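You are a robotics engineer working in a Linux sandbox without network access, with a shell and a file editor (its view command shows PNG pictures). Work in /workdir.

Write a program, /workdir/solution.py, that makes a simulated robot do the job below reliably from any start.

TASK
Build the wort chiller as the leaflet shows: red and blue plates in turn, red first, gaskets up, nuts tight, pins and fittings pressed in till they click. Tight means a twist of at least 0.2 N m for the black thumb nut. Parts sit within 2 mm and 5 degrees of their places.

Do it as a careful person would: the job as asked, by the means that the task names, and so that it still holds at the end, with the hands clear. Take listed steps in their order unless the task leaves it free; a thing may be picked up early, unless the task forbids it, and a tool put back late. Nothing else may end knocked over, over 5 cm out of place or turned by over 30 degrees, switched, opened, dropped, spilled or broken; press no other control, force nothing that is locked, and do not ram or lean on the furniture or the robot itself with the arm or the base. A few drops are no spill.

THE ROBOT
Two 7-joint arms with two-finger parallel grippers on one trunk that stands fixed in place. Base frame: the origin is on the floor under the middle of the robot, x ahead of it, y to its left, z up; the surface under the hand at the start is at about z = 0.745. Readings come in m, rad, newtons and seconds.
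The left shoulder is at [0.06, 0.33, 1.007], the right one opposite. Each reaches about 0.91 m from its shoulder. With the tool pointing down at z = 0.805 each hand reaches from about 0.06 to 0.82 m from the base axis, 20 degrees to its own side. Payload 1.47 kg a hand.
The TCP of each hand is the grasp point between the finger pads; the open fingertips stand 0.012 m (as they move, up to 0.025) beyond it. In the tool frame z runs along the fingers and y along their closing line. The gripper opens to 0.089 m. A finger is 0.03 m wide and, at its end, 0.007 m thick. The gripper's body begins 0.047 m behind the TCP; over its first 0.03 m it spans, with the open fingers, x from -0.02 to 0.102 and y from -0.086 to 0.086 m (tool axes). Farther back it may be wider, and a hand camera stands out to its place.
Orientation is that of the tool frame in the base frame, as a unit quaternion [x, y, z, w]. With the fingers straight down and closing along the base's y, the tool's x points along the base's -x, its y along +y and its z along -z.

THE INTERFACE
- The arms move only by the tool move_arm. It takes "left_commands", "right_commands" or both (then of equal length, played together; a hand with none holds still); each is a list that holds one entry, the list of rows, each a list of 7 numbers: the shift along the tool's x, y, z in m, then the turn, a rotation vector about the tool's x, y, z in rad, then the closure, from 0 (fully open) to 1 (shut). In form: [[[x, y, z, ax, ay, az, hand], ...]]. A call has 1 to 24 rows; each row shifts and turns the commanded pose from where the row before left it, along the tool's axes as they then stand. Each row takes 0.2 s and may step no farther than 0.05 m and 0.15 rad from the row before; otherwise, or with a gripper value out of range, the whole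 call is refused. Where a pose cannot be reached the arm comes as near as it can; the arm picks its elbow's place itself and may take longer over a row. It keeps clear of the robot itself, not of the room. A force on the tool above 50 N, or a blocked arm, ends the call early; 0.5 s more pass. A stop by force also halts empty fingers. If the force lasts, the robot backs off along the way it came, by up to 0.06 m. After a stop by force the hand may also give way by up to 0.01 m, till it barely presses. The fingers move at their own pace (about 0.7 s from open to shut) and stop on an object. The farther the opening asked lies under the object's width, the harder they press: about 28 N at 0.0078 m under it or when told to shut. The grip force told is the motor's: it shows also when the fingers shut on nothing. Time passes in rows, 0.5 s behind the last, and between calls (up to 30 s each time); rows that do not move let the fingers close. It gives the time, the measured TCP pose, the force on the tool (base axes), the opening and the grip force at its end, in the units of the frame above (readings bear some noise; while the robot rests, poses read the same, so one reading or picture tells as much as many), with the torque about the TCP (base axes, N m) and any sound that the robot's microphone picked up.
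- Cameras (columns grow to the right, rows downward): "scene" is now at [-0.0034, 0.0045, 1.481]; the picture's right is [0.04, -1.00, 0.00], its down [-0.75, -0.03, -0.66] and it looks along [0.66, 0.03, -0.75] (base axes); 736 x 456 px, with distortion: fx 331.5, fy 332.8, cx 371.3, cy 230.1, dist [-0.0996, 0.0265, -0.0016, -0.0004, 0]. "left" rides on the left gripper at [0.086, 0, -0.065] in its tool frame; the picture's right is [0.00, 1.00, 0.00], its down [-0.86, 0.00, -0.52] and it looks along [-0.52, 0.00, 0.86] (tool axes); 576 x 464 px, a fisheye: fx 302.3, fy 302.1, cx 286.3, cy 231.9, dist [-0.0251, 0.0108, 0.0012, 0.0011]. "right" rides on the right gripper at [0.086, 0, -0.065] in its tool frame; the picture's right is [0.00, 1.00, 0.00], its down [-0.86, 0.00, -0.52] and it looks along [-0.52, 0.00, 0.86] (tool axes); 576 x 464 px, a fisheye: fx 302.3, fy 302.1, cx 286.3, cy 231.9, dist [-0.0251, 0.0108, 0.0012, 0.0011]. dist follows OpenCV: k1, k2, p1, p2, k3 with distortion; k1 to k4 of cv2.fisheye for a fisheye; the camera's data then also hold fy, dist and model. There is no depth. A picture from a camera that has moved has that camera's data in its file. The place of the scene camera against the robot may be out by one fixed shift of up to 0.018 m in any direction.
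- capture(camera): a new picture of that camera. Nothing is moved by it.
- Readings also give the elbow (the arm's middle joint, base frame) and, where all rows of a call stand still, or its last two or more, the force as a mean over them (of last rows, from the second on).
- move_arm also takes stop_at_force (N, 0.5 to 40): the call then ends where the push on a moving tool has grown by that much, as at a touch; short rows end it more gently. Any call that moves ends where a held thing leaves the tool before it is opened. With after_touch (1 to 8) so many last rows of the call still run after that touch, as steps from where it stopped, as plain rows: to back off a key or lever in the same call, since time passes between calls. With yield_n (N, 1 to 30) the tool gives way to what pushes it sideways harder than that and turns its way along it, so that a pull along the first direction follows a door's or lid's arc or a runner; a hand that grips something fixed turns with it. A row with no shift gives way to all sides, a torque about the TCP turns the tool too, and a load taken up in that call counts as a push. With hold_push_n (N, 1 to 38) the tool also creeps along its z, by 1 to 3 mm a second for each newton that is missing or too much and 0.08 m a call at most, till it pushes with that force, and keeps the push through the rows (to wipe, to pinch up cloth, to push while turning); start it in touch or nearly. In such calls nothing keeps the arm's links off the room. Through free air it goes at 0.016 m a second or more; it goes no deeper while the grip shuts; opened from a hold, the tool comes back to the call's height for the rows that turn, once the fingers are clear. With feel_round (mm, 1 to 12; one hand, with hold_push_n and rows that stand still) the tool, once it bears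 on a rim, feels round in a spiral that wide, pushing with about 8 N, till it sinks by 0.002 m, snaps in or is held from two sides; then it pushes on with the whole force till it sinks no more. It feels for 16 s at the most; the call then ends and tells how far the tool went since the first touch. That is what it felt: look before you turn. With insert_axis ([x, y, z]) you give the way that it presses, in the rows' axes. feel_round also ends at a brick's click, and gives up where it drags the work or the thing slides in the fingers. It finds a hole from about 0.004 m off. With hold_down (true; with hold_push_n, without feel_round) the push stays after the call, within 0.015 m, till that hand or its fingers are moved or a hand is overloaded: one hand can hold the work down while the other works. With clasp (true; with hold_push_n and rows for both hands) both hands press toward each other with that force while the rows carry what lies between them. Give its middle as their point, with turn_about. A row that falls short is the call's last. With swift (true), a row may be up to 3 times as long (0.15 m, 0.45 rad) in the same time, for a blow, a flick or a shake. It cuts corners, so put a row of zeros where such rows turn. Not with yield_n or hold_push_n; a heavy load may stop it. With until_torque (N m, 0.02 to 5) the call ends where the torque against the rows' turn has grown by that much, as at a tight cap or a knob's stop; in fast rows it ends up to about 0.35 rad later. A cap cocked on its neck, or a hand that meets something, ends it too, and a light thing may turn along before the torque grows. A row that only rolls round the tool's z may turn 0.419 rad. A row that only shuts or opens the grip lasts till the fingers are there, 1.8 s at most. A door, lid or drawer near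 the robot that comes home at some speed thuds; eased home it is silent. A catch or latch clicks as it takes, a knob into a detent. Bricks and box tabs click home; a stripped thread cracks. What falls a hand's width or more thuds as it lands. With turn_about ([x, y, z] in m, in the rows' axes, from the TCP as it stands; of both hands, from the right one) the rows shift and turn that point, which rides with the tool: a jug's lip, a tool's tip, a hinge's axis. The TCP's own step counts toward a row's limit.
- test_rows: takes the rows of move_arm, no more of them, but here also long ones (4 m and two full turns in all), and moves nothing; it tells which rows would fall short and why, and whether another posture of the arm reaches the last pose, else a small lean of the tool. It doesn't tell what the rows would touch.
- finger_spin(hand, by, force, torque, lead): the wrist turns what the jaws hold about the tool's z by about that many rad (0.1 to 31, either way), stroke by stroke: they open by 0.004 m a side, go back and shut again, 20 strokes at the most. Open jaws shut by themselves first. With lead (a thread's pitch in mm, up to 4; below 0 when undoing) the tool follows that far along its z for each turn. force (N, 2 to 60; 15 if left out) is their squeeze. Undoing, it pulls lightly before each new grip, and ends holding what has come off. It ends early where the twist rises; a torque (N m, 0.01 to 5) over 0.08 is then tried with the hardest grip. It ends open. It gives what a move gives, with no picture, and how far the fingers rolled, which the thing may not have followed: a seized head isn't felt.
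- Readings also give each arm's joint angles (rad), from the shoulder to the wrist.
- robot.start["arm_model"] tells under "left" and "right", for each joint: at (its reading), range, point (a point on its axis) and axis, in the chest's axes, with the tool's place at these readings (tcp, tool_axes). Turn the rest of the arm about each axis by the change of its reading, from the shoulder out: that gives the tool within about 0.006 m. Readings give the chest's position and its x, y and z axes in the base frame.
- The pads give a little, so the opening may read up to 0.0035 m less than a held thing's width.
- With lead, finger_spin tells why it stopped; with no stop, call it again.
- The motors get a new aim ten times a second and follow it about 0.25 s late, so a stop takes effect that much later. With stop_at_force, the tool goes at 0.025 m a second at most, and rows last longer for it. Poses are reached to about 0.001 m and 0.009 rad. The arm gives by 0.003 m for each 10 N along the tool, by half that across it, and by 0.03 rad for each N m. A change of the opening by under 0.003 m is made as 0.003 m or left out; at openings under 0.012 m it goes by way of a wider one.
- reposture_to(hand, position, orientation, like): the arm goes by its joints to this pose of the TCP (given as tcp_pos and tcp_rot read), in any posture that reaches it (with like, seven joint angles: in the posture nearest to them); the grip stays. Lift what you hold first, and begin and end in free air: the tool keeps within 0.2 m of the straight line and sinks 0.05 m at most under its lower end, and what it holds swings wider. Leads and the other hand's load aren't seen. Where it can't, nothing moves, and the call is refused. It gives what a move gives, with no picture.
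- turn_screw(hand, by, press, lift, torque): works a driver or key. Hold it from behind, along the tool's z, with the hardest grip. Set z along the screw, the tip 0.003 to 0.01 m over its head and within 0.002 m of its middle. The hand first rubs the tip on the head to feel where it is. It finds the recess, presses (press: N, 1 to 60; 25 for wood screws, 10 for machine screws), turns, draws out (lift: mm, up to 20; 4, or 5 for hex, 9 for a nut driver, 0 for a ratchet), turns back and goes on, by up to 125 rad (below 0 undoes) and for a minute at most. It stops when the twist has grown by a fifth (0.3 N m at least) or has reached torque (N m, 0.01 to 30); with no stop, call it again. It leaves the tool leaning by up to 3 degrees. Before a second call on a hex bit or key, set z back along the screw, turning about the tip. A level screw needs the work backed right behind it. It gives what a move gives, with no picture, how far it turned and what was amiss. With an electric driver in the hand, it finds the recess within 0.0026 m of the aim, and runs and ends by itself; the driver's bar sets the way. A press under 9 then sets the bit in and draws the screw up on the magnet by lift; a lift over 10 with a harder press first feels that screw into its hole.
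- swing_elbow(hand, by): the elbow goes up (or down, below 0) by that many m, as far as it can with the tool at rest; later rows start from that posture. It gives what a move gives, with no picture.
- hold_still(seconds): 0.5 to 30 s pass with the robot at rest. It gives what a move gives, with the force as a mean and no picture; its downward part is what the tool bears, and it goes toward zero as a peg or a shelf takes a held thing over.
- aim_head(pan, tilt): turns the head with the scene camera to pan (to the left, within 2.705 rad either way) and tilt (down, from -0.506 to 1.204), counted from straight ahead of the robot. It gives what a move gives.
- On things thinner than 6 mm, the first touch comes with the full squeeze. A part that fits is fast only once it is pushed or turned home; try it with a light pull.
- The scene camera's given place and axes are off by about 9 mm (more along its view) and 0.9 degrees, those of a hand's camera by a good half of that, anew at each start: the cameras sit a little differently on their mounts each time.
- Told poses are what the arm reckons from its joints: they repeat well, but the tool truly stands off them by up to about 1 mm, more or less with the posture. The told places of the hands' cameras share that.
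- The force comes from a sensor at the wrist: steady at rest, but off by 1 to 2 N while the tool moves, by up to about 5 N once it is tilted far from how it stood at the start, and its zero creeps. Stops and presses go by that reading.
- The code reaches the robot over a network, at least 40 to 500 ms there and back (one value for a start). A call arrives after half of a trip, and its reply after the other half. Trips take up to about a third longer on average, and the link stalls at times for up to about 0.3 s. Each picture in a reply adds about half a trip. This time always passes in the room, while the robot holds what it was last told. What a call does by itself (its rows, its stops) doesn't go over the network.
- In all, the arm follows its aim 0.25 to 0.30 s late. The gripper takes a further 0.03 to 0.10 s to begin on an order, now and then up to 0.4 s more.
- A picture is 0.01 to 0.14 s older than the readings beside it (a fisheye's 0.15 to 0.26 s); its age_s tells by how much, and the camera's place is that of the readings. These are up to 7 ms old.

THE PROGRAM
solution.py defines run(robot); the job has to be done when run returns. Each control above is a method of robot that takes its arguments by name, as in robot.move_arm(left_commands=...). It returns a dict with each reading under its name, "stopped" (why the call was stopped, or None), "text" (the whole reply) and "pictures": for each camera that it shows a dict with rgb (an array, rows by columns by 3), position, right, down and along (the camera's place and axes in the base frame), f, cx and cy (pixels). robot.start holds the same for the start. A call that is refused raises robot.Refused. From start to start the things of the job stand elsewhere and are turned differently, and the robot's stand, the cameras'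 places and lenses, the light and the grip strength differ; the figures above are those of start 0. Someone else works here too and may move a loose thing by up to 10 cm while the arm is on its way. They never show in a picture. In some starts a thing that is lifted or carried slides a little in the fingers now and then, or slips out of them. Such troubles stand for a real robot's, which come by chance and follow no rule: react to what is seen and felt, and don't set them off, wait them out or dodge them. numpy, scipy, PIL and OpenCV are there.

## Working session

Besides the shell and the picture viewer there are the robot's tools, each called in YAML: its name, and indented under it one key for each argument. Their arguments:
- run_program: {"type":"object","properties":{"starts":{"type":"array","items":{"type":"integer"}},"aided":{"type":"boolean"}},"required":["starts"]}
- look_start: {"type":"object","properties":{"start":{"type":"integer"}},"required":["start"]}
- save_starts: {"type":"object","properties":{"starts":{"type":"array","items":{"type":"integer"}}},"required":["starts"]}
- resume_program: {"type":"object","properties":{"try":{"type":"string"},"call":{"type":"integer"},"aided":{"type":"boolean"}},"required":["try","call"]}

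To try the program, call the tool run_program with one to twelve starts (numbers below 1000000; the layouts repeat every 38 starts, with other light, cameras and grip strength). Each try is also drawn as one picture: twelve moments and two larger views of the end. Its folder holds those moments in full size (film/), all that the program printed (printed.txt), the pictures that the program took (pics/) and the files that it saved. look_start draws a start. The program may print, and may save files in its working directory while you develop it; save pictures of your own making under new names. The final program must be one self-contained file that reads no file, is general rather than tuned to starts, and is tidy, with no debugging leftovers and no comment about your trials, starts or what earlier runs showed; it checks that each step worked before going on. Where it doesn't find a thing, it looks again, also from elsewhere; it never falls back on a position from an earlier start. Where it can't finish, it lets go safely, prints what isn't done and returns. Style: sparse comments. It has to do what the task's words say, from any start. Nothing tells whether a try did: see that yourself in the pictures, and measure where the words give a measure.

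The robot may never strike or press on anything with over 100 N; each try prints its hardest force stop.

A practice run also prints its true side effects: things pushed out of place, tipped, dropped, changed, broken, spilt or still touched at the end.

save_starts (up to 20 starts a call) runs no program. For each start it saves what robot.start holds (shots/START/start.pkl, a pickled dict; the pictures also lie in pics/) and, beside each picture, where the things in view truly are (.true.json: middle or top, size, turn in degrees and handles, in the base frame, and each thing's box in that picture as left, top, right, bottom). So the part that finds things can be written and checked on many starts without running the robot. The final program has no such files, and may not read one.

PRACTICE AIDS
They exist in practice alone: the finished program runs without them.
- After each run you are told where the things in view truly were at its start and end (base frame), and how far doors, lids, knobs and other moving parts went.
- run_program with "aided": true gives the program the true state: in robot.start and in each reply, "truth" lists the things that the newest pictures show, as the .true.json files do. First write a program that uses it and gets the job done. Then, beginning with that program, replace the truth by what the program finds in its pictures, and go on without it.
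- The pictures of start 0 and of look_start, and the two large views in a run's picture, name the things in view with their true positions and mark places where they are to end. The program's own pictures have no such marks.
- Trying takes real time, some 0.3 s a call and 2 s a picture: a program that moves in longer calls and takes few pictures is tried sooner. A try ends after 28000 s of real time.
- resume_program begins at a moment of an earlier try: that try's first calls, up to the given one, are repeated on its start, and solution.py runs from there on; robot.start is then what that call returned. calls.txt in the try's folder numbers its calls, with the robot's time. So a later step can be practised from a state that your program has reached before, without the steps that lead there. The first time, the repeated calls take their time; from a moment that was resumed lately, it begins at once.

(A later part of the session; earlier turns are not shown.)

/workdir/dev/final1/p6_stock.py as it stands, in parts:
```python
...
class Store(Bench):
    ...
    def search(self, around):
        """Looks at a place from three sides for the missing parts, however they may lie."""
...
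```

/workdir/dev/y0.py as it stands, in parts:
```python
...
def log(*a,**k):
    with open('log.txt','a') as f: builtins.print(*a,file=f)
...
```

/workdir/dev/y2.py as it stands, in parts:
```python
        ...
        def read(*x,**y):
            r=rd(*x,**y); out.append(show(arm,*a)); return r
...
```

run_program:
  starts: [426,433,398,454,425,432,446,453,427,447,456,467]

```text
start 426: the program ran to its end; ended at 1354 s after 873 calls; force stops 2, the hardest at 50 N; side effects: none; picture: runs/031_start426/film.png
truly, at the start (base frame, m): chiller base middle [0.658, 0.02, 0.789], turned -98.0 degrees; red chiller plate middle [0.763, 0.206, 0.762], turned 4.0 degrees; blue chiller plate middle [0.592, -0.195, 0.762], turned 4.0 degrees; red chiller plate middle [0.752, 0.375, 0.762], turned 4.0 degrees; blue chiller plate middle [0.757, 0.29, 0.762], turned 4.0 degrees; red chiller plate middle [0.603, -0.364, 0.762], turned 4.0 degrees; blue chiller plate middle [0.608, -0.449, 0.762], turned 4.0 degrees; red chiller plate middle [0.598, -0.28, 0.762], turned 4.0 degrees; blue chiller plate middle [0.746, 0.46, 0.762], turned 4.0 degrees; chiller cover plate middle [0.773, -0.267, 0.762], turned -79.0 degrees; brass guide pin middle [0.618, 0.288, 0.779], turned -85.0 degrees; brass guide pin middle [0.622, 0.233, 0.779], turned -85.0 degrees; black thumb nut middle [0.546, 0.347, 0.753], turned -102.0 degrees; black thumb nut middle [0.559, 0.302, 0.753], turned -92.0 degrees; black thumb nut middle [0.549, 0.254, 0.753], turned -98.0 degrees; black thumb nut middle [0.56, 0.151, 0.753], turned -113.0 degrees
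truly, at the end (base frame, m): chiller base middle [0.658, 0.02, 0.789], turned -99.0 degrees; red chiller plate middle [0.658, 0.02, 0.78], turned -98.0 degrees; red chiller plate middle [0.658, 0.02, 0.771], turned 82.0 degrees; blue chiller plate middle [0.657, 0.021, 0.775], turned 82.0 degrees; chiller cover plate middle [0.657, 0.021, 0.821], turned -99.0 degrees; brass guide pin middle [0.667, 0.085, 0.785], turned -84.0 degrees; brass guide pin middle [0.648, -0.044, 0.785], turned -84.0 degrees; black thumb nut middle [0.704, 0.097, 0.82], turned 159.0 degrees; black thumb nut middle [0.612, -0.057, 0.821], turned -94.0 degrees; black thumb nut middle [0.636, 0.107, 0.82], turned 145.0 degrees; black thumb nut middle [0.679, -0.067, 0.821], turned -120.0 degrees; red chiller connector middle [0.65, 0.064, 0.829], turned -143.0 degrees; blue chiller connector middle [0.677, 0.06, 0.829], turned -68.0 degrees; blue chiller connector middle [0.637, -0.019, 0.83], turned -164.0 degrees; red chiller connector middle [0.664, -0.023, 0.83], turned -63.0 degrees; wort thermometer middle [0.657, 0.021, 0.833], turned -84.0 degrees
twist at least 0.42
twist at least 0.35
ALL DONE t 1348

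start 433: the program ran to its end; ended at 1378 s after 883 calls; force stops 1, the hardest at 50 N; side effects: none; picture: runs/031_start433/film.png
truly, at the start (base frame, m): chiller base middle [0.639, 0.013, 0.789], turned -59.0 degrees; red chiller plate middle [0.771, 0.2, 0.762], turned 6.0 degrees; blue chiller plate middle [0.583, -0.16, 0.762], turned 7.0 degrees; red chiller plate middle [0.754, 0.369, 0.762], turned 6.0 degrees; blue chiller plate middle [0.762, 0.285, 0.762], turned 6.0 degrees; red chiller plate middle [0.603, -0.329, 0.762], turned 7.0 degrees; blue chiller plate middle [0.614, -0.414, 0.762], turned 7.0 degrees; red chiller plate middle [0.593, -0.245, 0.762], turned 7.0 degrees; blue chiller plate middle [0.745, 0.454, 0.762], turned 6.0 degrees; chiller cover plate middle [0.777, -0.233, 0.762], turned -81.0 degrees; brass guide pin middle [0.634, 0.276, 0.779], turned -88.0 degrees; brass guide pin middle [0.637, 0.221, 0.779], turned -88.0 degrees; black thumb nut middle [0.548, 0.322, 0.753], turned -69.0 degrees; black thumb nut middle [0.608, 0.331, 0.753], turned -115.0 degrees; black thumb nut middle [0.535, 0.202, 0.753], turned -91.0 degrees; black thumb nut middle [0.56, 0.156, 0.753], turned -96.0 degrees
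truly, at the end (base frame, m): chiller base middle [0.638, 0.013, 0.789], turned -59.0 degrees; red chiller plate middle [0.638, 0.013, 0.78], turned -59.0 degrees; red chiller plate middle [0.639, 0.013, 0.771], turned -59.0 degrees; blue chiller plate middle [0.638, 0.013, 0.776], turned -59.0 degrees; chiller cover plate middle [0.637, 0.013, 0.822], turned -59.0 degrees; brass guide pin middle [0.605, 0.069, 0.785], turned -88.0 degrees; brass guide pin middle [0.672, -0.043, 0.785], turned -89.0 degrees; black thumb nut middle [0.624, 0.101, 0.821], turned -48.0 degrees; black thumb nut middle [0.652, -0.076, 0.821], turned -81.0 degrees; black thumb nut middle [0.71, -0.041, 0.821], turned -49.0 degrees; black thumb nut middle [0.566, 0.066, 0.821], turned -111.0 degrees; red chiller connector middle [0.671, -0.016, 0.83], turned -57.0 degrees; blue chiller connector middle [0.647, -0.03, 0.83], turned -92.0 degrees; blue chiller connector middle [0.628, 0.056, 0.83], turned -109.0 degrees; red chiller connector middle [0.604, 0.042, 0.83], turned -72.0 degrees; wort thermometer middle [0.637, 0.013, 0.833], turned -89.0 degrees
twist at least 0.35
twist at least 0.35
ALL DONE t 1371

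start 398: the program ran to its end; ended at 1589 s after 894 calls; force stops 1, the hardest at 50 N; side effects: none; picture: runs/031_start398/film.png
truly, at the start (base frame, m): chiller base middle [0.663, 0.0, 0.789], turned -53.0 degrees; red chiller plate middle [0.768, 0.195, 0.762], turned 0.0 degrees; blue chiller plate middle [0.617, -0.195, 0.762], turned 0.0 degrees; red chiller plate middle [0.768, 0.365, 0.762], turned 0.0 degrees; blue chiller plate middle [0.768, 0.28, 0.762], turned 0.0 degrees; red chiller plate middle [0.617, -0.365, 0.762], turned 0.0 degrees; blue chiller plate middle [0.616, -0.45, 0.762], turned 0.0 degrees; red chiller plate middle [0.617, -0.28, 0.762], turned 0.0 degrees; blue chiller plate middle [0.768, 0.45, 0.762], turned 0.0 degrees; chiller cover plate middle [0.793, -0.277, 0.762], turned -93.0 degrees; brass guide pin middle [0.643, 0.269, 0.779], turned -97.0 degrees; brass guide pin middle [0.636, 0.215, 0.779], turned -97.0 degrees; black thumb nut middle [0.57, 0.346, 0.753], turned -84.0 degrees; black thumb nut middle [0.546, 0.303, 0.753], turned -90.0 degrees; black thumb nut middle [0.565, 0.214, 0.753], turned -97.0 degrees; black thumb nut middle [0.572, 0.168, 0.753], turned -83.0 degrees
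truly, at the end (base frame, m): chiller base middle [0.663, 0.0, 0.789], turned -53.0 degrees; red chiller plate middle [0.662, 0.001, 0.78], turned -53.0 degrees; red chiller plate middle [0.663, 0.0, 0.771], turned -53.0 degrees; blue chiller plate middle [0.663, 0.0, 0.775], turned -53.0 degrees; blue chiller plate middle [0.663, 0.0, 0.784], turned -53.0 degrees; chiller cover plate middle [0.662, 0.0, 0.821], turned -53.0 degrees; brass guide pin middle [0.623, 0.052, 0.785], turned -98.0 degrees; black thumb nut middle [0.686, -0.087, 0.82], turned -113.0 degrees; black thumb nut middle [0.639, 0.087, 0.82], turned 130.0 degrees; black thumb nut middle [0.74, -0.045, 0.821], turned -91.0 degrees; black thumb nut middle [0.585, 0.046, 0.82], turned 126.0 degrees; red chiller connector middle [0.626, 0.025, 0.829], turned -66.0 degrees; blue chiller connector middle [0.647, 0.042, 0.829], turned -55.0 degrees; blue chiller connector middle [0.677, -0.042, 0.829], turned -71.0 degrees; red chiller connector middle [0.698, -0.025, 0.83], turned -89.0 degrees; wort thermometer middle [0.662, 0.0, 0.833], turned -97.0 degrees
twist at least 0.35
twist at least 0.42
ALL DONE t 1582

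start 454: the program ran to its end; ended at 1497 s after 909 calls; force stops 0; side effects: none; picture: runs/031_start454/film.png
truly, at the start (base frame, m): chiller base middle [0.666, 0.013, 0.789], turned -63.0 degrees; red chiller plate middle [0.756, 0.188, 0.762], turned -5.0 degrees; blue chiller plate middle [0.613, -0.18, 0.762], turned -6.0 degrees; red chiller plate middle [0.771, 0.358, 0.762], turned -5.0 degrees; blue chiller plate middle [0.763, 0.273, 0.762], turned -5.0 degrees; red chiller plate middle [0.595, -0.35, 0.762], turned -6.0 degrees; blue chiller plate middle [0.587, -0.434, 0.762], turned -6.0 degrees; red chiller plate middle [0.604, -0.265, 0.762], turned -6.0 degrees; blue chiller plate middle [0.778, 0.442, 0.762], turned -5.0 degrees; chiller cover plate middle [0.792, -0.285, 0.762], turned -102.0 degrees; brass guide pin middle [0.635, 0.331, 0.779], turned -95.0 degrees; brass guide pin middle [0.631, 0.276, 0.779], turned -95.0 degrees; black thumb nut middle [0.562, 0.341, 0.753], turned -99.0 degrees; black thumb nut middle [0.573, 0.299, 0.753], turned -94.0 degrees; black thumb nut middle [0.553, 0.206, 0.753], turned -107.0 degrees; black thumb nut middle [0.537, 0.103, 0.753], turned -79.0 degrees
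truly, at the end (base frame, m): chiller base middle [0.665, 0.013, 0.789], turned -63.0 degrees; red chiller plate middle [0.666, 0.013, 0.771], turned -63.0 degrees; red chiller plate middle [0.666, 0.013, 0.78], turned -63.0 degrees; blue chiller plate middle [0.665, 0.013, 0.775], turned -63.0 degrees; chiller cover plate middle [0.664, 0.013, 0.821], turned -63.0 degrees; brass guide pin middle [0.695, -0.045, 0.785], turned -93.0 degrees; brass guide pin middle [0.636, 0.071, 0.785], turned -93.0 degrees; black thumb nut middle [0.673, -0.076, 0.821], turned -130.0 degrees; black thumb nut middle [0.658, 0.103, 0.82], turned 143.0 degrees; black thumb nut middle [0.733, -0.045, 0.821], turned -115.0 degrees; black thumb nut middle [0.598, 0.072, 0.82], turned 137.0 degrees; red chiller connector middle [0.633, 0.045, 0.83], turned 3.0 degrees; blue chiller connector middle [0.658, 0.057, 0.829], turned -61.0 degrees; blue chiller connector middle [0.671, -0.03, 0.83], turned -125.0 degrees; red chiller connector middle [0.695, -0.018, 0.83], turned -117.0 degrees; wort thermometer middle [0.664, 0.013, 0.833], turned -93.0 degrees
Setback: the red plate slipped out of the hand.
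3 plate 1 | the red plate slipped out of the hand
twist at least 0.42
twist at least 0.35
ALL DONE t 1490

start 425: the program ran to its end; ended at 1256 s after 819 calls; force stops 0; side effects: none; picture: runs/031_start425/film.png
truly, at the start (base frame, m): chiller base middle [0.63, 0.02, 0.789], turned -91.0 degrees; red chiller plate middle [0.79, 0.174, 0.762], turned 3.0 degrees; blue chiller plate middle [0.599, -0.146, 0.762], turned 10.0 degrees; red chiller plate middle [0.78, 0.344, 0.762], turned 3.0 degrees; blue chiller plate middle [0.785, 0.259, 0.762], turned 3.0 degrees; red chiller plate middle [0.628, -0.314, 0.762], turned 10.0 degrees; blue chiller plate middle [0.642, -0.398, 0.762], turned 10.0 degrees; red chiller plate middle [0.613, -0.23, 0.762], turned 10.0 degrees; blue chiller plate middle [0.776, 0.429, 0.762], turned 3.0 degrees; chiller cover plate middle [0.808, -0.245, 0.762], turned -87.0 degrees; brass guide pin middle [0.636, 0.319, 0.779], turned -87.0 degrees; brass guide pin middle [0.639, 0.264, 0.779], turned -87.0 degrees; black thumb nut middle [0.544, 0.34, 0.753], turned -79.0 degrees; black thumb nut middle [0.553, 0.278, 0.753], turned -89.0 degrees; black thumb nut middle [0.558, 0.214, 0.753], turned -79.0 degrees; black thumb nut middle [0.54, 0.088, 0.753], turned -100.0 degrees
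truly, at the end (base frame, m): chiller base middle [0.63, 0.02, 0.789], turned -91.0 degrees; red chiller plate middle [0.63, 0.021, 0.78], turned -91.0 degrees; blue chiller plate middle [0.63, 0.02, 0.776], turned 90.0 degrees; red chiller plate middle [0.63, 0.02, 0.771], turned 89.0 degrees; chiller cover plate middle [0.63, 0.02, 0.822], turned -91.0 degrees; brass guide pin middle [0.631, 0.085, 0.785], turned -91.0 degrees; brass guide pin middle [0.629, -0.045, 0.785], turned -91.0 degrees; black thumb nut middle [0.595, -0.062, 0.821], turned -54.0 degrees; black thumb nut middle [0.665, 0.103, 0.821], turned -66.0 degrees; black thumb nut middle [0.663, -0.063, 0.821], turned -42.0 degrees; black thumb nut middle [0.597, 0.104, 0.821], turned -113.0 degrees; red chiller connector middle [0.642, -0.023, 0.83], turned -129.0 degrees; blue chiller connector middle [0.644, 0.061, 0.83], turned -70.0 degrees; blue chiller connector middle [0.615, -0.022, 0.83], turned -68.0 degrees; red chiller connector middle [0.617, 0.062, 0.83], turned -52.0 degrees; wort thermometer middle [0.63, 0.02, 0.833], turned -91.0 degrees
twist at least 0.42
twist at least 0.42
ALL DONE t 1251

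start 432: the program ran to its end; ended at 1359 s after 878 calls; force stops 0; side effects: none; picture: runs/031_start432/film.png
truly, at the start (base frame, m): chiller base middle [0.672, 0.006, 0.789], turned -84.0 degrees; red chiller plate middle [0.783, 0.186, 0.762], turned 0.0 degrees; blue chiller plate middle [0.603, -0.187, 0.762], turned 9.0 degrees; red chiller plate middle [0.784, 0.356, 0.762], turned 0.0 degrees; blue chiller plate middle [0.783, 0.271, 0.762], turned 0.0 degrees; red chiller plate middle [0.628, -0.355, 0.762], turned 9.0 degrees; blue chiller plate middle [0.641, -0.439, 0.762], turned 9.0 degrees; red chiller plate middle [0.615, -0.271, 0.762], turned 9.0 degrees; blue chiller plate middle [0.784, 0.441, 0.762], turned 0.0 degrees; chiller cover plate middle [0.797, -0.228, 0.762], turned -96.0 degrees; brass guide pin middle [0.669, 0.316, 0.779], turned -97.0 degrees; brass guide pin middle [0.661, 0.261, 0.779], turned -97.0 degrees; black thumb nut middle [0.59, 0.343, 0.753], turned -85.0 degrees; black thumb nut middle [0.548, 0.288, 0.753], turned -97.0 degrees; black thumb nut middle [0.571, 0.229, 0.753], turned -80.0 degrees; black thumb nut middle [0.597, 0.176, 0.753], turned -100.0 degrees
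truly, at the end (base frame, m): chiller base middle [0.672, 0.006, 0.789], turned -84.0 degrees; red chiller plate middle [0.671, 0.007, 0.771], turned -84.0 degrees; blue chiller plate middle [0.672, 0.006, 0.775], turned -84.0 degrees; chiller cover plate middle [0.672, 0.007, 0.821], turned -84.0 degrees; brass guide pin middle [0.678, -0.058, 0.785], turned -99.0 degrees; black thumb nut middle [0.646, -0.08, 0.821], turned -91.0 degrees; black thumb nut middle [0.697, 0.093, 0.82], turned 167.0 degrees; black thumb nut middle [0.629, 0.085, 0.82], turned 166.0 degrees; black thumb nut middle [0.714, -0.073, 0.821], turned -81.0 degrees; red chiller connector middle [0.654, 0.047, 0.829], turned -105.0 degrees; blue chiller connector middle [0.681, 0.05, 0.829], turned -106.0 degrees; blue chiller connector middle [0.663, -0.036, 0.83], turned -117.0 degrees; red chiller connector middle [0.689, -0.034, 0.83], turned -82.0 degrees; wort thermometer middle [0.671, 0.007, 0.833], turned -99.0 degrees; plate rest middle [0.622, -0.313, 0.752], turned -81.0 degrees; pin holder middle [0.661, 0.261, 0.757], turned -97.0 degrees
twist at least 0.42
twist at least 0.35
ALL DONE t 1353

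start 446: the program ran to its end; ended at 1231 s after 827 calls; force stops 0; side effects: none; picture: runs/031_start446/film.png
truly, at the start (base frame, m): chiller base middle [0.617, 0.008, 0.789], turned -79.0 degrees; red chiller plate middle [0.78, 0.206, 0.762], turned 5.0 degrees; blue chiller plate middle [0.604, -0.177, 0.762], turned 5.0 degrees; red chiller plate middle [0.765, 0.375, 0.762], turned 5.0 degrees; blue chiller plate middle [0.772, 0.29, 0.762], turned 5.0 degrees; red chiller plate middle [0.618, -0.346, 0.762], turned 5.0 degrees; blue chiller plate middle [0.625, -0.431, 0.762], turned 5.0 degrees; red chiller plate middle [0.611, -0.262, 0.762], turned 5.0 degrees; blue chiller plate middle [0.757, 0.46, 0.762], turned 5.0 degrees; chiller cover plate middle [0.791, -0.281, 0.762], turned -87.0 degrees; brass guide pin middle [0.627, 0.275, 0.779], turned -91.0 degrees; brass guide pin middle [0.626, 0.22, 0.779], turned -91.0 degrees; black thumb nut middle [0.594, 0.345, 0.753], turned -76.0 degrees; black thumb nut middle [0.537, 0.275, 0.753], turned -86.0 degrees; black thumb nut middle [0.546, 0.213, 0.753], turned -78.0 degrees; black thumb nut middle [0.544, 0.147, 0.753], turned -93.0 degrees
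truly, at the end (base frame, m): chiller base middle [0.617, 0.008, 0.789], turned -79.0 degrees; red chiller plate middle [0.616, 0.007, 0.771], turned -79.0 degrees; blue chiller plate middle [0.616, 0.008, 0.776], turned -79.0 degrees; chiller cover plate middle [0.616, 0.008, 0.822], turned -79.0 degrees; brass guide pin middle [0.604, 0.072, 0.785], turned -93.0 degrees; brass guide pin middle [0.629, -0.056, 0.785], turned -94.0 degrees; black thumb nut middle [0.599, -0.08, 0.821], turned -51.0 degrees; black thumb nut middle [0.634, 0.096, 0.821], turned -69.0 degrees; black thumb nut middle [0.666, -0.067, 0.821], turned -43.0 degrees; black thumb nut middle [0.567, 0.083, 0.821], turned -110.0 degrees; red chiller connector middle [0.637, -0.031, 0.83], turned 161.0 degrees; blue chiller connector middle [0.611, -0.036, 0.83], turned -87.0 degrees; blue chiller connector middle [0.621, 0.051, 0.83], turned -62.0 degrees; red chiller connector middle [0.595, 0.046, 0.83], turned -142.0 degrees; wort thermometer middle [0.616, 0.008, 0.833], turned -94.0 degrees; plate rest middle [0.614, -0.304, 0.752], turned -85.0 degrees
twist at least 0.35
twist at least 0.42
ALL DONE t 1225

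start 453: the program ran to its end; ended at 1471 s after 870 calls; force stops 0; side effects: none; picture: runs/031_start453/film.png
truly, at the start (base frame, m): chiller base middle [0.609, 0.004, 0.789], turned -82.0 degrees; red chiller plate middle [0.764, 0.179, 0.762], turned -10.0 degrees; blue chiller plate middle [0.622, -0.18, 0.762], turned 6.0 degrees; red chiller plate middle [0.792, 0.347, 0.762], turned -10.0 degrees; blue chiller plate middle [0.778, 0.263, 0.762], turned -10.0 degrees; red chiller plate middle [0.639, -0.35, 0.762], turned 6.0 degrees; blue chiller plate middle [0.648, -0.434, 0.762], turned 6.0 degrees; red chiller plate middle [0.63, -0.265, 0.762], turned 6.0 degrees; blue chiller plate middle [0.806, 0.43, 0.762], turned -10.0 degrees; chiller cover plate middle [0.8, -0.205, 0.762], turned -84.0 degrees; brass guide pin middle [0.636, 0.302, 0.779], turned -89.0 degrees; brass guide pin middle [0.637, 0.247, 0.779], turned -89.0 degrees; black thumb nut middle [0.581, 0.339, 0.753], turned -114.0 degrees; black thumb nut middle [0.568, 0.294, 0.753], turned -87.0 degrees; black thumb nut middle [0.581, 0.253, 0.753], turned -97.0 degrees; black thumb nut middle [0.55, 0.159, 0.753], turned -96.0 degrees
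truly, at the end (base frame, m): chiller base middle [0.608, 0.004, 0.789], turned -82.0 degrees; red chiller plate middle [0.609, 0.004, 0.771], turned -82.0 degrees; blue chiller plate middle [0.609, 0.004, 0.775], turned -82.0 degrees; chiller cover plate middle [0.608, 0.004, 0.821], turned -82.0 degrees; brass guide pin middle [0.6, 0.068, 0.785], turned -82.0 degrees; brass guide pin middle [0.618, -0.061, 0.785], turned -82.0 degrees; black thumb nut middle [0.654, -0.074, 0.821], turned -121.0 degrees; black thumb nut middle [0.586, -0.083, 0.82], turned -129.0 degrees; black thumb nut middle [0.631, 0.091, 0.82], turned 80.0 degrees; black thumb nut middle [0.563, 0.081, 0.82], turned 89.0 degrees; red chiller connector middle [0.628, -0.036, 0.829], turned -85.0 degrees; blue chiller connector middle [0.616, 0.047, 0.829], turned -105.0 degrees; blue chiller connector middle [0.601, -0.039, 0.829], turned -60.0 degrees; red chiller connector middle [0.589, 0.044, 0.829], turned -98.0 degrees; wort thermometer middle [0.608, 0.004, 0.833], turned -82.0 degrees; plate rest middle [0.635, -0.307, 0.752], turned -84.0 degrees
twist at least 0.35
twist at least 0.35
ALL DONE t 1465

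start 427: the program ran to its end; ended at 1437 s after 876 calls; force stops 0; side effects: none; picture: runs/031_start427/film.png
truly, at the start (base frame, m): chiller base middle [0.661, 0.012, 0.789], turned -86.0 degrees; red chiller plate middle [0.766, 0.17, 0.762], turned 1.0 degrees; blue chiller plate middle [0.623, -0.195, 0.762], turned -4.0 degrees; red chiller plate middle [0.764, 0.34, 0.762], turned 1.0 degrees; blue chiller plate middle [0.765, 0.255, 0.762], turned 1.0 degrees; red chiller plate middle [0.61, -0.364, 0.762], turned -4.0 degrees; blue chiller plate middle [0.604, -0.449, 0.762], turned -4.0 degrees; red chiller plate middle [0.617, -0.279, 0.762], turned -4.0 degrees; blue chiller plate middle [0.763, 0.425, 0.762], turned 1.0 degrees; chiller cover plate middle [0.79, -0.261, 0.762], turned -97.0 degrees; brass guide pin middle [0.621, 0.331, 0.779], turned -83.0 degrees; brass guide pin middle [0.628, 0.276, 0.779], turned -83.0 degrees; black thumb nut middle [0.56, 0.341, 0.753], turned -95.0 degrees; black thumb nut middle [0.546, 0.26, 0.753], turned -89.0 degrees; black thumb nut middle [0.64, 0.163, 0.753], turned -90.0 degrees; black thumb nut middle [0.55, 0.079, 0.753], turned -120.0 degrees
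truly, at the end (base frame, m): chiller base middle [0.66, 0.011, 0.789], turned -86.0 degrees; red chiller plate middle [0.66, 0.011, 0.771], turned -86.0 degrees; blue chiller plate middle [0.66, 0.011, 0.776], turned -87.0 degrees; chiller cover plate middle [0.66, 0.012, 0.821], turned -86.0 degrees; brass guide pin middle [0.656, 0.076, 0.785], turned -87.0 degrees; brass guide pin middle [0.664, -0.054, 0.785], turned -87.0 degrees; black thumb nut middle [0.621, 0.092, 0.82], turned 96.0 degrees; black thumb nut middle [0.631, -0.073, 0.82], turned -112.0 degrees; black thumb nut middle [0.689, 0.096, 0.82], turned 101.0 degrees; black thumb nut middle [0.699, -0.069, 0.821], turned -116.0 degrees; red chiller connector middle [0.676, -0.029, 0.83], turned -139.0 degrees; blue chiller connector middle [0.649, -0.031, 0.83], turned -82.0 degrees; blue chiller connector middle [0.671, 0.054, 0.829], turned -111.0 degrees; red chiller connector middle [0.644, 0.053, 0.829], turned -72.0 degrees; wort thermometer middle [0.66, 0.012, 0.833], turned -86.0 degrees; plate rest middle [0.613, -0.322, 0.752], turned -94.0 degrees
twist at least 0.35
twist at least 0.35
ALL DONE t 1430

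start 447: the program ran to its end; ended at 1476 s after 833 calls; force stops 0; side effects: none; picture: runs/031_start447/film.png
truly, at the start (base frame, m): chiller base middle [0.591, 0.002, 0.789], turned -89.0 degrees; red chiller plate middle [0.763, 0.125, 0.762], turned -5.0 degrees; blue chiller plate middle [0.592, -0.16, 0.762], turned -1.0 degrees; red chiller plate middle [0.777, 0.295, 0.762], turned -5.0 degrees; blue chiller plate middle [0.77, 0.21, 0.762], turned -5.0 degrees; red chiller plate middle [0.587, -0.33, 0.762], turned -1.0 degrees; blue chiller plate middle [0.585, -0.415, 0.762], turned -1.0 degrees; red chiller plate middle [0.589, -0.245, 0.762], turned -1.0 degrees; blue chiller plate middle [0.784, 0.379, 0.762], turned -5.0 degrees; chiller cover plate middle [0.78, -0.199, 0.762], turned -112.0 degrees; brass guide pin middle [0.631, 0.303, 0.779], turned -86.0 degrees; brass guide pin middle [0.635, 0.248, 0.779], turned -86.0 degrees; black thumb nut middle [0.564, 0.321, 0.753], turned -74.0 degrees; black thumb nut middle [0.544, 0.266, 0.753], turned -86.0 degrees; black thumb nut middle [0.575, 0.202, 0.753], turned -97.0 degrees; black thumb nut middle [0.576, 0.16, 0.753], turned -87.0 degrees
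truly, at the end (base frame, m): chiller base middle [0.59, 0.003, 0.789], turned -88.0 degrees; red chiller plate middle [0.59, 0.002, 0.771], turned -88.0 degrees; blue chiller plate middle [0.59, 0.003, 0.776], turned -88.0 degrees; chiller cover plate middle [0.59, 0.003, 0.821], turned -88.0 degrees; brass guide pin middle [0.587, 0.068, 0.785], turned -88.0 degrees; brass guide pin middle [0.593, -0.062, 0.785], turned -88.0 degrees; black thumb nut middle [0.553, 0.084, 0.82], turned 86.0 degrees; black thumb nut middle [0.621, 0.087, 0.82], turned -52.0 degrees; black thumb nut middle [0.627, -0.079, 0.821], turned -96.0 degrees; black thumb nut middle [0.559, -0.082, 0.821], turned -89.0 degrees; red chiller connector middle [0.605, -0.038, 0.829], turned -26.0 degrees; blue chiller connector middle [0.578, -0.039, 0.829], turned 178.0 degrees; blue chiller connector middle [0.602, 0.046, 0.829], turned -124.0 degrees; red chiller connector middle [0.575, 0.045, 0.829], turned -88.0 degrees; wort thermometer middle [0.59, 0.003, 0.833], turned -87.0 degrees; plate rest middle [0.588, -0.287, 0.752], turned -91.0 degrees
twist at least 0.42
twist at least 0.35
ALL DONE t 1470

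start 456: the program ran to its end; ended at 1741 s after 915 calls; force stops 0; side effects: none; picture: runs/031_start456/film.png
truly, at the start (base frame, m): chiller base middle [0.676, 0.007, 0.789], turned -75.0 degrees; red chiller plate middle [0.774, 0.213, 0.762], turned 5.0 degrees; blue chiller plate middle [0.597, -0.16, 0.762], turned 1.0 degrees; red chiller plate middle [0.76, 0.383, 0.762], turned 5.0 degrees; blue chiller plate middle [0.767, 0.298, 0.762], turned 5.0 degrees; red chiller plate middle [0.6, -0.33, 0.762], turned 1.0 degrees; blue chiller plate middle [0.602, -0.415, 0.762], turned 1.0 degrees; red chiller plate middle [0.598, -0.245, 0.762], turned 1.0 degrees; blue chiller plate middle [0.754, 0.467, 0.762], turned 5.0 degrees; chiller cover plate middle [0.783, -0.25, 0.762], turned -96.0 degrees; brass guide pin middle [0.625, 0.329, 0.779], turned -88.0 degrees; brass guide pin middle [0.627, 0.274, 0.779], turned -88.0 degrees; black thumb nut middle [0.562, 0.339, 0.753], turned -92.0 degrees; black thumb nut middle [0.563, 0.263, 0.753], turned -113.0 degrees; black thumb nut middle [0.538, 0.097, 0.753], turned -91.0 degrees; black thumb nut middle [0.582, 0.149, 0.753], turned -84.0 degrees
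truly, at the end (base frame, m): chiller base middle [0.676, 0.006, 0.789], turned -75.0 degrees; red chiller plate middle [0.675, 0.006, 0.771], turned -75.0 degrees; blue chiller plate middle [0.675, 0.007, 0.775], turned -75.0 degrees; chiller cover plate middle [0.675, 0.006, 0.821], turned -75.0 degrees; brass guide pin middle [0.692, -0.056, 0.785], turned -90.0 degrees; black thumb nut middle [0.664, -0.082, 0.821], turned -86.0 degrees; black thumb nut middle [0.687, 0.095, 0.82], turned 123.0 degrees; black thumb nut middle [0.622, 0.078, 0.82], turned 127.0 degrees; black thumb nut middle [0.73, -0.065, 0.821], turned -49.0 degrees; red chiller connector middle [0.699, -0.031, 0.83], turned -56.0 degrees; blue chiller connector middle [0.678, 0.05, 0.829], turned -101.0 degrees; blue chiller connector middle [0.673, -0.038, 0.83], turned -91.0 degrees; red chiller connector middle [0.652, 0.044, 0.829], turned -79.0 degrees; wort thermometer middle [0.675, 0.006, 0.833], turned -90.0 degrees; plate rest middle [0.599, -0.287, 0.752], turned -89.0 degrees; pin holder middle [0.627, 0.274, 0.757], turned -88.0 degrees
twist at least 0.35
twist at least 0.42
ALL DONE t 1732

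start 467: the program ran to its end; ended at 1366 s after 872 calls; force stops 0; side effects: none; picture: runs/031_start467/film.png
truly, at the start (base frame, m): chiller base middle [0.488, -0.484, 0.789], turned -98.0 degrees; red chiller plate middle [0.674, -0.394, 0.762], turned -45.0 degrees; blue chiller plate middle [0.336, -0.569, 0.762], turned -50.0 degrees; red chiller plate middle [0.795, -0.275, 0.762], turned -45.0 degrees; blue chiller plate middle [0.735, -0.335, 0.762], turned -45.0 degrees; red chiller plate middle [0.206, -0.678, 0.762], turned -50.0 degrees; blue chiller plate middle [0.141, -0.733, 0.762], turned -50.0 degrees; red chiller plate middle [0.271, -0.624, 0.762], turned -50.0 degrees; blue chiller plate middle [0.856, -0.215, 0.762], turned -45.0 degrees; chiller cover plate middle [0.366, -0.748, 0.762], turned -138.0 degrees; brass guide pin middle [0.639, -0.257, 0.779], turned -143.0 degrees; brass guide pin middle [0.595, -0.291, 0.779], turned -143.0 degrees; black thumb nut middle [0.62, -0.153, 0.753], turned -151.0 degrees; black thumb nut middle [0.666, -0.208, 0.753], turned -126.0 degrees; black thumb nut middle [0.551, -0.229, 0.753], turned -141.0 degrees; black thumb nut middle [0.507, -0.262, 0.753], turned -103.0 degrees
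truly, at the end (base frame, m): chiller base middle [0.487, -0.484, 0.789], turned -98.0 degrees; red chiller plate middle [0.487, -0.483, 0.789], turned -98.0 degrees; red chiller plate middle [0.487, -0.484, 0.798], turned -99.0 degrees; blue chiller plate middle [0.487, -0.483, 0.793], turned -97.0 degrees; red chiller plate middle [0.487, -0.483, 0.771], turned -98.0 degrees; blue chiller plate middle [0.487, -0.484, 0.802], turned 82.0 degrees; chiller cover plate middle [0.487, -0.483, 0.821], turned -97.0 degrees; brass guide pin middle [0.478, -0.548, 0.785], turned -143.0 degrees; brass guide pin middle [0.496, -0.419, 0.785], turned -143.0 degrees; black thumb nut middle [0.532, -0.406, 0.82], turned 113.0 degrees; black thumb nut middle [0.442, -0.561, 0.821], turned -134.0 degrees; black thumb nut middle [0.464, -0.397, 0.82], turned 97.0 degrees; black thumb nut middle [0.509, -0.57, 0.821], turned -71.0 degrees; red chiller connector middle [0.479, -0.44, 0.829], turned -160.0 degrees; blue chiller connector middle [0.506, -0.444, 0.829], turned -156.0 degrees; blue chiller connector middle [0.468, -0.523, 0.83], turned -97.0 degrees
twist at least 0.42
twist at least 0.35
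ALL DONE t 1359
```

```bash
cd /workdir; python - <<'E'
import glob,re,collections
low=collections.defaultdict(list)
for f in sorted(glob.glob('runs/031*/log.txt')):
    s=open(f).read(); name=f[9:-8]; stage=''
    t=s[s.index('== 16'):s.index('== 18')]; out=[]; n=0; q=[]; z=None
    for l in t.split('\n'):
        m=re.search(r'roll ([\d.]+): q7',l)
        if m and m.group(1)=='5.70': n+=1
        m=re.search(r'fit base\+ .* q([\d.]+)',l)
        if m: q.append(m.group(1))
        m=re.search(r'fit nut .* q([\d.]+).* d\[\s*\S+\s+\S+\s+(\S+)\s*\]',l)
        if m: z=m.group(2)
        if 'tightened' in l: out.append('%d(%s %s)'%(n,z,'/'.join(x[1:] for x in q))); n=0; q=[]
    print(name,' '.join(out))
    for l in s.split('\n'):
        if l.startswith('=='): stage=l.split(' call')[0][3:]
        m=re.search(r'fit (.*?) v\[.*?\] q([\d.]+)',l)
        if m and not stage.startswith('0 '): low[m.group(1)].append((float(m.group(2)),name[5:],stage.split()[0]))
for k,v in low.items(): print(k,len(v),sorted(v)[:7])
E
grep -hE "TROUBLE|LOST|REFUSED|no plan|spy error" runs/031*/log.txt | cut -c1-150; grep -h -B3 "50 N\|above" runs/031*/log.txt | cut -c1-220 | head -30
```

```text
start398 5(-0.2 .90/.85) 8(-2.3 .89/.81) 2(0.5 .90/.92) 8(-1.3 .85/.85) 8(0.1 .85/.94) 1(-0.7 .86/.86) 2(0.2 .87/.91) 1(-1.5 .86/.77) 1(-0.1 .85/.96) 1(-1.8 .83/.77)
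start425 5(-0.6 .91/.90) 8(-1.3 .96/.79) 3(-0.5 .89/.84) 8(-1.1 .90/.91) 8(-0.4 .90/.83) 1(-0.7 .95/.93) 1(-0.3 .92/.88) 1(-1.1 .89/.91)
start426 5(-0.8 .93/.93) 8(-0.6 .98/.91) 2(-0.5 .87/.96) 8(-0.8 .96/.96) 8(-0.4 .94/.82) 1(-1.6 .96/.98) 2(-0.8 .90/.94) 1(-1.1 .96/.99) 1(-0.3 .93/.84) 1(-0.7 .96/.94)
start427 5(-0.9 .94/.93) 8(-1.8 .94/.82) 2(-0.3 .90/.90) 8(-1.7 .92/.84) 8(-0.7 .93/.87) 1(-1.3 .89/.90) 2(-0.7 .93/.88) 1(-1.6 .93/.96) 1(-0.7 .93/.90) 1(-1.7 .90/.86)
start432 5(-0.9 .92/.91) 8(-1.1 .97/.83) 2(-0.3 .89/.92) 8(-1. .95/.77) 8(-0.5 .93/.90) 1(-1.3 .94/.90) 2(-0.6 .92/.94) 1(-1. .93/.95) 1(-0.4 .94/.84) 1(-1. .91/.85)
start433 5(-0.7 .89/.80) 8(-1.9 .79/.79) 3(-0.9 .88/.89) 8(-1.2 .85/.77) 8(-0.7 .83/.95) 1(-0.8 .79/.93) 1(-0.5 .90/.87) 1(-1.3 .85/.74)
start446 5(-0.5 .87/.85) 8(-1.9 .94/.82) 3(-1.1 .87/.89) 8(-1.5 .95/.82) 8(-0.4 .82/.85) 1(-0.5 .89/.92) 1(-0.5 .86/.88) 1(-1.5 .92/.85)
start447 5(-0.7 .93/.89) 9(-1.1 .88/.76) 3(0.1 .89/.96) 9(-1. .85/.80) 8(-0. .93/.90) 1(-1.1 .86/.93) 1(-0.3 .82/.77) 1(-1.1 .75/.79)
start453 5(-1. .86/.84) 8(-1.3 .88/.81) 2(-0.7 .87/.88) 8(-0.8 .88/.85) 8(-0.8 .82/.83) 1(-0.8 .91/.94) 2(-0.8 .81/.87) 1(-1.3 .86/.93) 1(-0.8 .81/.79) 1(-0.9 .90/.85)
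start454 5(-0.6 .93/.86) 8(-1.1 .90/.83) 2(-0.2 .90/.92) 8(-0.8 .93/.78) 8(0.1 .88/.95) 1(-0.8 .90/.96) 2(-0.2 .93/.88) 1(-0.7 .93/.95) 1(-0.2 .87/.83) 1(-0.8 .88/.90)
start456 5(-0.3 .95/.79) 8(-1.6 .90/.90) 2(-0. .92/.97) 8(-1.3 .93/.77) 8(-0.4 .83/.87) 1(-1. .89/.93) 2(-0.3 .93/.94) 1(-1. .94/.92) 1(-0.5 .87/.85) 1(-1.2 .89/.86)
start467 5(-0.3 .89/.94) 8(-0.7 .92/.75) 2(0.2 .89/.96) 8(-0.4 .88/.84) 8(-0.2 .90/.98) 1(-1.2 .88/.92) 2(0. .89/.96) 1(-0.7 .87/.90) 1(-0.2 .87/.97) 1(-0.7 .90/.79)
pin 722 [(0.0, '398', '10'), (0.0, '398', '10'), (0.0, '398', '11'), (0.0, '398', '2'), (0.0, '398', '3'), (0.0, '398', '3'), (0.0, '398', '4')]
base 361 [(0.67, '425', '8'), (0.71, '425', '7'), (0.72, '398', '6'), (0.72, '425', '6'), (0.72, '425', '8'), (0.72, '427', '1'), (0.72, '432', '1')]
red plate 146 [(0.93, '427', '9'), (0.93, '456', '7'), (0.94, '446', '3'), (0.95, '433', '3'), (0.96, '425', '3'), (0.96, '425', '5'), (0.96, '425', '7')]
blue plate 144 [(0.94, '456', '10'), (0.94, '467', '6'), (0.96, '398', '10'), (0.96, '456', '4'), (0.97, '425', '6'), (0.97, '426', '6'), (0.97, '426', '8')]
cover 38 [(0.02, '433', '11'), (0.67, '433', '11'), (0.74, '453', '11'), (0.77, '398', '11'), (0.79, '453', '11'), (0.8, '454', '11'), (0.81, '446', '11')]
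base+ 452 [(0.7, '427', '18'), (0.71, '398', '22'), (0.72, '456', '18'), (0.73, '433', '18'), (0.73, '433', '21'), (0.74, '433', '17'), (0.74, '433', '18')]
nut 256 [(0.39, '427', '15'), (0.44, '432', '14'), (0.45, '446', '17'), (0.46, '453', '13'), (0.47, '433', '15'), (0.47, '433', '17'), (0.47, '446', '14')]
red fitting 69 [(0.0, '467', '19'), (0.39, '425', '19'), (0.41, '454', '18'), (0.42, '426', '19'), (0.43, '456', '18'), (0.45, '453', '18'), (0.46, '425', '18')]
blue fitting 67 [(0.39, '453', '20'), (0.42, '433', '21'), (0.5, '453', '21'), (0.51, '425', '20'), (0.54, '456', '21'), (0.57, '426', '21'), (0.62, '456', '21')]
thermometer 32 [(0.68, '398', '22'), (0.71, '398', '22'), (0.73, '398', '22'), (0.73, '454', '22'), (0.74, '467', '22'), (0.79, '433', '22'), (0.81, '426', '22')]
   LOST cover [ 0.7761 -0.2333  0.7447] [61]
   TROUBLE Lost('the red plate slipped out of the hand') at [0.752  0.188  0.8806] call 125
   LOST blue fitting [0.5622 0.3938 0.745 ] [105]
   LOST red fitting [ 0.7159 -0.1713  0.7451] [109]
   fit base+ v[104] q0.77 p[ 0.662  -0.0002  0.7437] d[ 0.2 -0.1 -1.3] dyaw0.0 tilt0.1
   #703 move_arm >> stopped in row 1 (left hand): FORCE
   lower 4: left [0.6262 0.0248 0.8749] F[-0.2  0.5  0. ] gap 0.0
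   #711 move_arm >> heard: snap | stopped in row 3 (left hand): the force on the tool passed its limit at 50 N (the readings are from after the stop); the commanded pose is now the measured one
--
   fit base+ v[104] q0.86 p[0.6572 0.0194 0.7449] d[-0.6 -0.1 -0.1] dyaw0.3 tilt0.1
   #695 move_arm >> stopped in row 1 (left hand): FORCE
   lower 4: left [0.6501 0.0627 0.8752] F[0.8 1.3 0.3] gap 0.0
   #702 move_arm >> heard: snap | stopped in row 3 (left hand): the force on the tool passed its limit at 50 N (the readings are from after the stop); the commanded pose is now the measured one
--
   fit base+ v[108] q0.91 p[0.6573 0.0198 0.7452] d[-0.2 -0.1  0.2] dyaw-0.0 tilt0.0
   #739 move_arm >> stopped in row 1 (left hand): FORCE
   lower 4: left [ 0.6646 -0.024   0.876 ] F[0.6 1.6 0.6] gap 0.0
   #747 move_arm >> heard: snap | stopped in row 3 (left hand): the force on the tool passed its limit at 50 N (the readings are from after the stop); the commanded pose is now the measured one
--
   fit base+ v[106] q0.74 p[0.6377 0.0127 0.7443] d[ 0.   0.2 -0.7] dyaw0.0 tilt0.0
   #692 move_arm >> stopped in row 1 (left hand): FORCE
   lower 4: left [0.6048 0.0416 0.876 ] F[-1.2  0.8  2.1] gap 0.0
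   #699 move_arm >> heard: snap | stopped in row 3 (left hand): the force on the tool passed its limit at 50 N (the readings are from after the stop); the commanded pose is now the measured one
```

```bash
cd /workdir && sed -n '/== 20/,/== 22/p' runs/031_start453/log.txt | cut -c1-140 | grep -vE "press:|FORCE" | head -50; echo; sed -n '/== 19/,/== 20/p' runs/031_start467/log.txt | cut -c1-140 | head -20; python - <<'E'
import glob,re,collections,numpy as np
Q=collections.defaultdict(list)
for f in sorted(glob.glob('runs/031*/log.txt')+glob.glob('runs/028*/log.txt')):
    L=open(f).read().split('\n'); st=''; k=None
    for l in L:
        if l.startswith('=='): st=l.split(' call')[0].split(' ',2)[2]; k=None
        if 'pick ' in l: k=0
        if 'release' in l: k=9
        m=re.search(r'fit (nut|red fitting|blue fitting|thermometer|cover|pin) v\[(.*?)\] q([\d.]+)',l)
        if m:
            if k in (0,1): k+=1; Q[m.group(1).split()[-1],'approach%d'%k].append((float(m.group(3)),f[5:-8],m.group(2)))
            elif 'tight' in st or 'running' in st: Q['nut','tighten'].append((float(m.group(3)),f[5:-8],m.group(2)))
            elif k==9 and m.group(1)!='pin': Q[m.group(1).split()[-1],'release'].append((float(m.group(3)),f[5:-8],m.group(2)))
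        if 'take' in l: k=5
for k,v in sorted(Q.items()): print(k,len(v),np.percentile([x[0] for x in v],[5,25,50]).round(2),[(a,b[9:],c) for a,b,c in sorted(v)[:6]])
E
```

```text
== 20 a blue fitting call 750 t 1286
   pick left blue fitting [0.5343 0.3663 0.7449] lean 0 cant 0 p[ 0.  0. 32.] seat
   fit blue fitting v[109] q0.83 p[0.5342 0.3664 0.745 ] d[-0. -0.  0.] dyaw0.0 tilt0.0
   fit blue fitting v[110] q0.84 p[0.5348 0.3663 0.7449] d[ 0.6 -0.1 -0.1] dyaw0.0 tilt0.0
   take True gap 17.5 F[ 0.5  0.  -0.5]
   load: slide [-0.5 -0.2  0.4] tilt 0.1
   fit base+ v[111] q0.87 p[0.6088 0.0045 0.7449] d[ 0.2 -0.1 -0.1] dyaw-0.0 tilt0.2
   lower 5: left 7.9 F[0.6 0.1 0.2] gap 17.5
   release: off [0.4 0.  4.4] F[0.2 0.6 2.1]
   fit blue fitting v[112] q0.39 p[0.6164 0.0479 0.8131] d[-0.1 -0.2  0.3] dyaw-0.0 tilt0.1
   fit base+ v[112] q0.91 p[0.6087 0.0045 0.7449] d[-0.1 -0.  -0.1] dyaw0.0 tilt0.1
   lower 4: left [0.6165 0.0481 0.8762] F[0.9 0.2 0.5] gap 0.0
   #792 move_arm >> heard: snap
== 21 a blue fitting call 794 t 1347
   pick left blue fitting [0.5421 0.4739 0.745 ] lean 8 cant 0 p[-3. -1. 34.] seat
   fit blue fitting v[113] q0.87 p[0.5426 0.4738 0.745 ] d[ 0. -0.  0.] dyaw0.0 tilt0.0
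   fit blue fitting v[114] q0.82 p[0.5427 0.4737 0.7451] d[ 0.1 -0.1  0.1] dyaw0.0 tilt0.0
   take True gap 17.5 F[ 0.6  0.1 -0.4]
   load: slide [-0.  -0.  -0.1] tilt 0.1
   fit base+ v[115] q0.78 p[0.6084 0.0046 0.7443] d[-0.4  0.1 -0.7] dyaw-0.1 tilt0.1
   lower 5: left 8.6 F[ 1.5 -0.2 -0.2] gap 17.5
   #813 move_arm >> the left tool went since the first touch: [-0.0008, 0.0002, -0.005]
   release: off [ 0.5 -0.1  3.8] F[-2.6  3.4 13.3]
   fit blue fitting v[116] q0.50 p[ 0.6009 -0.0386  0.8141] d[0.  0.2 1.7] dyaw0.0 tilt0.2
   fit base+ v[116] q0.84 p[0.6083 0.0048 0.7443] d[-0.1  0.2 -0.7] dyaw0.0 tilt0.2
   lower 4: left [ 0.6018 -0.0391  0.8757] F[0.6 0.5 0.5] gap 0.0
   #833 move_arm >> heard: snap
== 22 a thermometer call 835 t 1421

== 19 a red fitting call 694 t 1141
   pick right red fitting [ 0.7159 -0.1722  0.745 ] lean 0 cant 0 p[ 0.  0. 32.] seat
   fit red fitting v[108] q0.85 p[ 0.7159 -0.1713  0.7451] d[-0.   0.   0.1] dyaw0.0 tilt0.0
   fit red fitting v[109] q0.00 p[ 0.7159 -0.1713  0.745 ] d[-0.  0.  0.] dyaw0.0 tilt0.0
   LOST red fitting [ 0.7159 -0.1713  0.7451] [109]
   search [ 0.716 -0.171  0.755] ['red fitting'] shot 110 call 701
     cand red fitting sup 136 q0.85 mid [ 0.679 -0.128  0.755] tilt 0
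     cand red fitting sup 134 q0.85 mid [ 0.679 -0.128  0.755] tilt 0
   enter red fitting [ 0.6788 -0.1278  0.7446] yaw -45 tilt 0 stray
   pick right red fitting [ 0.6788 -0.1278  0.7446] lean 0 cant 0 p[ 0.  0. 32.] seat
   fit red fitting v[113] q0.86 p[ 0.6788 -0.127   0.7446] d[-0.  0.  0.] dyaw0.0 tilt0.0
   fit red fitting v[114] q0.79 p[ 0.6789 -0.1268  0.7447] d[0.1 0.1 0.1] dyaw0.0 tilt0.0
   take True gap 17.8 F[-0.2  0.  -0.7]
   load: slide [ 0.1 -0.1  0.6] tilt 0.6
   fit base+ v[115] q0.81 p[ 0.4874 -0.4829  0.7454] d[0.2 0.1 0.4] dyaw-0.1 tilt0.0
   #730 move_arm >> stopped in row 1 (right hand): FORCE
   lower 5: left 5.1 F[ 0.5  0.  -3.2] gap 17.8
   #736 move_arm >> heard: snap
   press: 105.9(-0,0,-4.0) 105.9(-3,1,2.2) 104.5(-3,2,6.3) 103.6(-2,1,9.4) 102.9(-1,1,11.6) 98.9(1,-1,10.8)* 98.9(-3,1,18.2)* 98.9(0,-0,-2.1
   release: off [ 0.1  0.4 -1. ] F[ 0.2 -0.2 -2.1]
('cover', 'approach1') 17 [0.77 0.84 0.87] [(0.67, '433', '60'), (0.79, '453', '60'), (0.8, '454', '68'), (0.81, '446', '60'), (0.84, '34', '60'), (0.85, '27', '60')]
('cover', 'approach2') 17 [0.6  0.87 0.92] [(0.02, '433', '61'), (0.74, '453', '61'), (0.83, '426', '61'), (0.85, '446', '61'), (0.87, '425', '61'), (0.92, '30', '61')]
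('cover', 'release') 16 [0.81 0.84 0.86] [(0.77, '398', '64'), (0.82, '446', '64'), (0.82, '456', '64'), (0.84, '426', '64'), (0.84, '433', '70'), (0.84, '447', '64')]
('fitting', 'approach1') 74 [0.77 0.81 0.83] [(0.59, '34', '106'), (0.73, '32', '118'), (0.74, '34', '128'), (0.76, '32', '113'), (0.77, '30', '109'), (0.77, '34', '133')]
('fitting', 'approach2') 74 [0.62 0.75 0.78] [(0.0, '467', '109'), (0.58, '34', '107'), (0.61, '30', '106'), (0.61, '426', '106'), (0.62, '456', '118'), (0.63, '27', '115')]
('fitting', 'release') 50 [0.4  0.47 0.64] [(0.35, '30', '104'), (0.39, '425', '104'), (0.39, '453', '112'), (0.41, '454', '112'), (0.42, '426', '108'), (0.42, '433', '118')]
('nut', 'approach1') 74 [0.92 0.98 1.  ] [(0.7, '30', '74'), (0.84, '398', '77'), (0.89, '432', '80'), (0.91, '34', '93'), (0.93, '30', '69'), (0.95, '32', '104')]
('nut', 'approach2') 74 [0.88 0.93 0.97] [(0.0, '30', '84'), (0.71, '30', '75'), (0.82, '467', '81'), (0.87, '34', '80'), (0.88, '27', '66'), (0.88, '34', '94')]
('nut', 'release') 63 [0.46 0.58 0.69] [(0.39, '427', '80'), (0.44, '34', '82'), (0.44, '432', '79'), (0.46, '453', '72'), (0.47, '30', '95'), (0.47, '433', '86')]
('nut', 'tighten') 112 [0.67 0.83 0.9 ] [(0.45, '446', '94'), (0.47, '433', '100'), (0.57, '425', '94'), (0.58, '467', '99'), (0.62, '426', '96'), (0.65, '426', '84')]
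('pin', 'approach1') 32 [0.86 0.94 0.96] [(0.84, '34', '16'), (0.86, '34', '12'), (0.86, '433', '16'), (0.89, '30', '16'), (0.9, '467', '19'), (0.91, '454', '19')]
('pin', 'approach2') 32 [0.8  0.94 0.96] [(0.7, '433', '17'), (0.74, '454', '20'), (0.85, '32', '17'), (0.89, '467', '20'), (0.91, '398', '13'), (0.92, '427', '17')]
('thermometer', 'approach1') 18 [0.68 0.83 0.86] [(0.66, '30', '118'), (0.68, '398', '117'), (0.7, '34', '137'), (0.74, '27', '144'), (0.83, '32', '144'), (0.83, '426', '117')]
('thermometer', 'approach2') 18 [0.7  0.82 0.87] [(0.67, '30', '124'), (0.71, '398', '118'), (0.73, '454', '126'), (0.79, '34', '138'), (0.81, '426', '118'), (0.83, '27', '145')]
('thermometer', 'release') 9 [0.73 0.77 0.81] [(0.73, '398', '120'), (0.74, '467', '128'), (0.77, '27', '147'), (0.79, '433', '122'), (0.81, '426', '120'), (0.81, '427', '120')]
```

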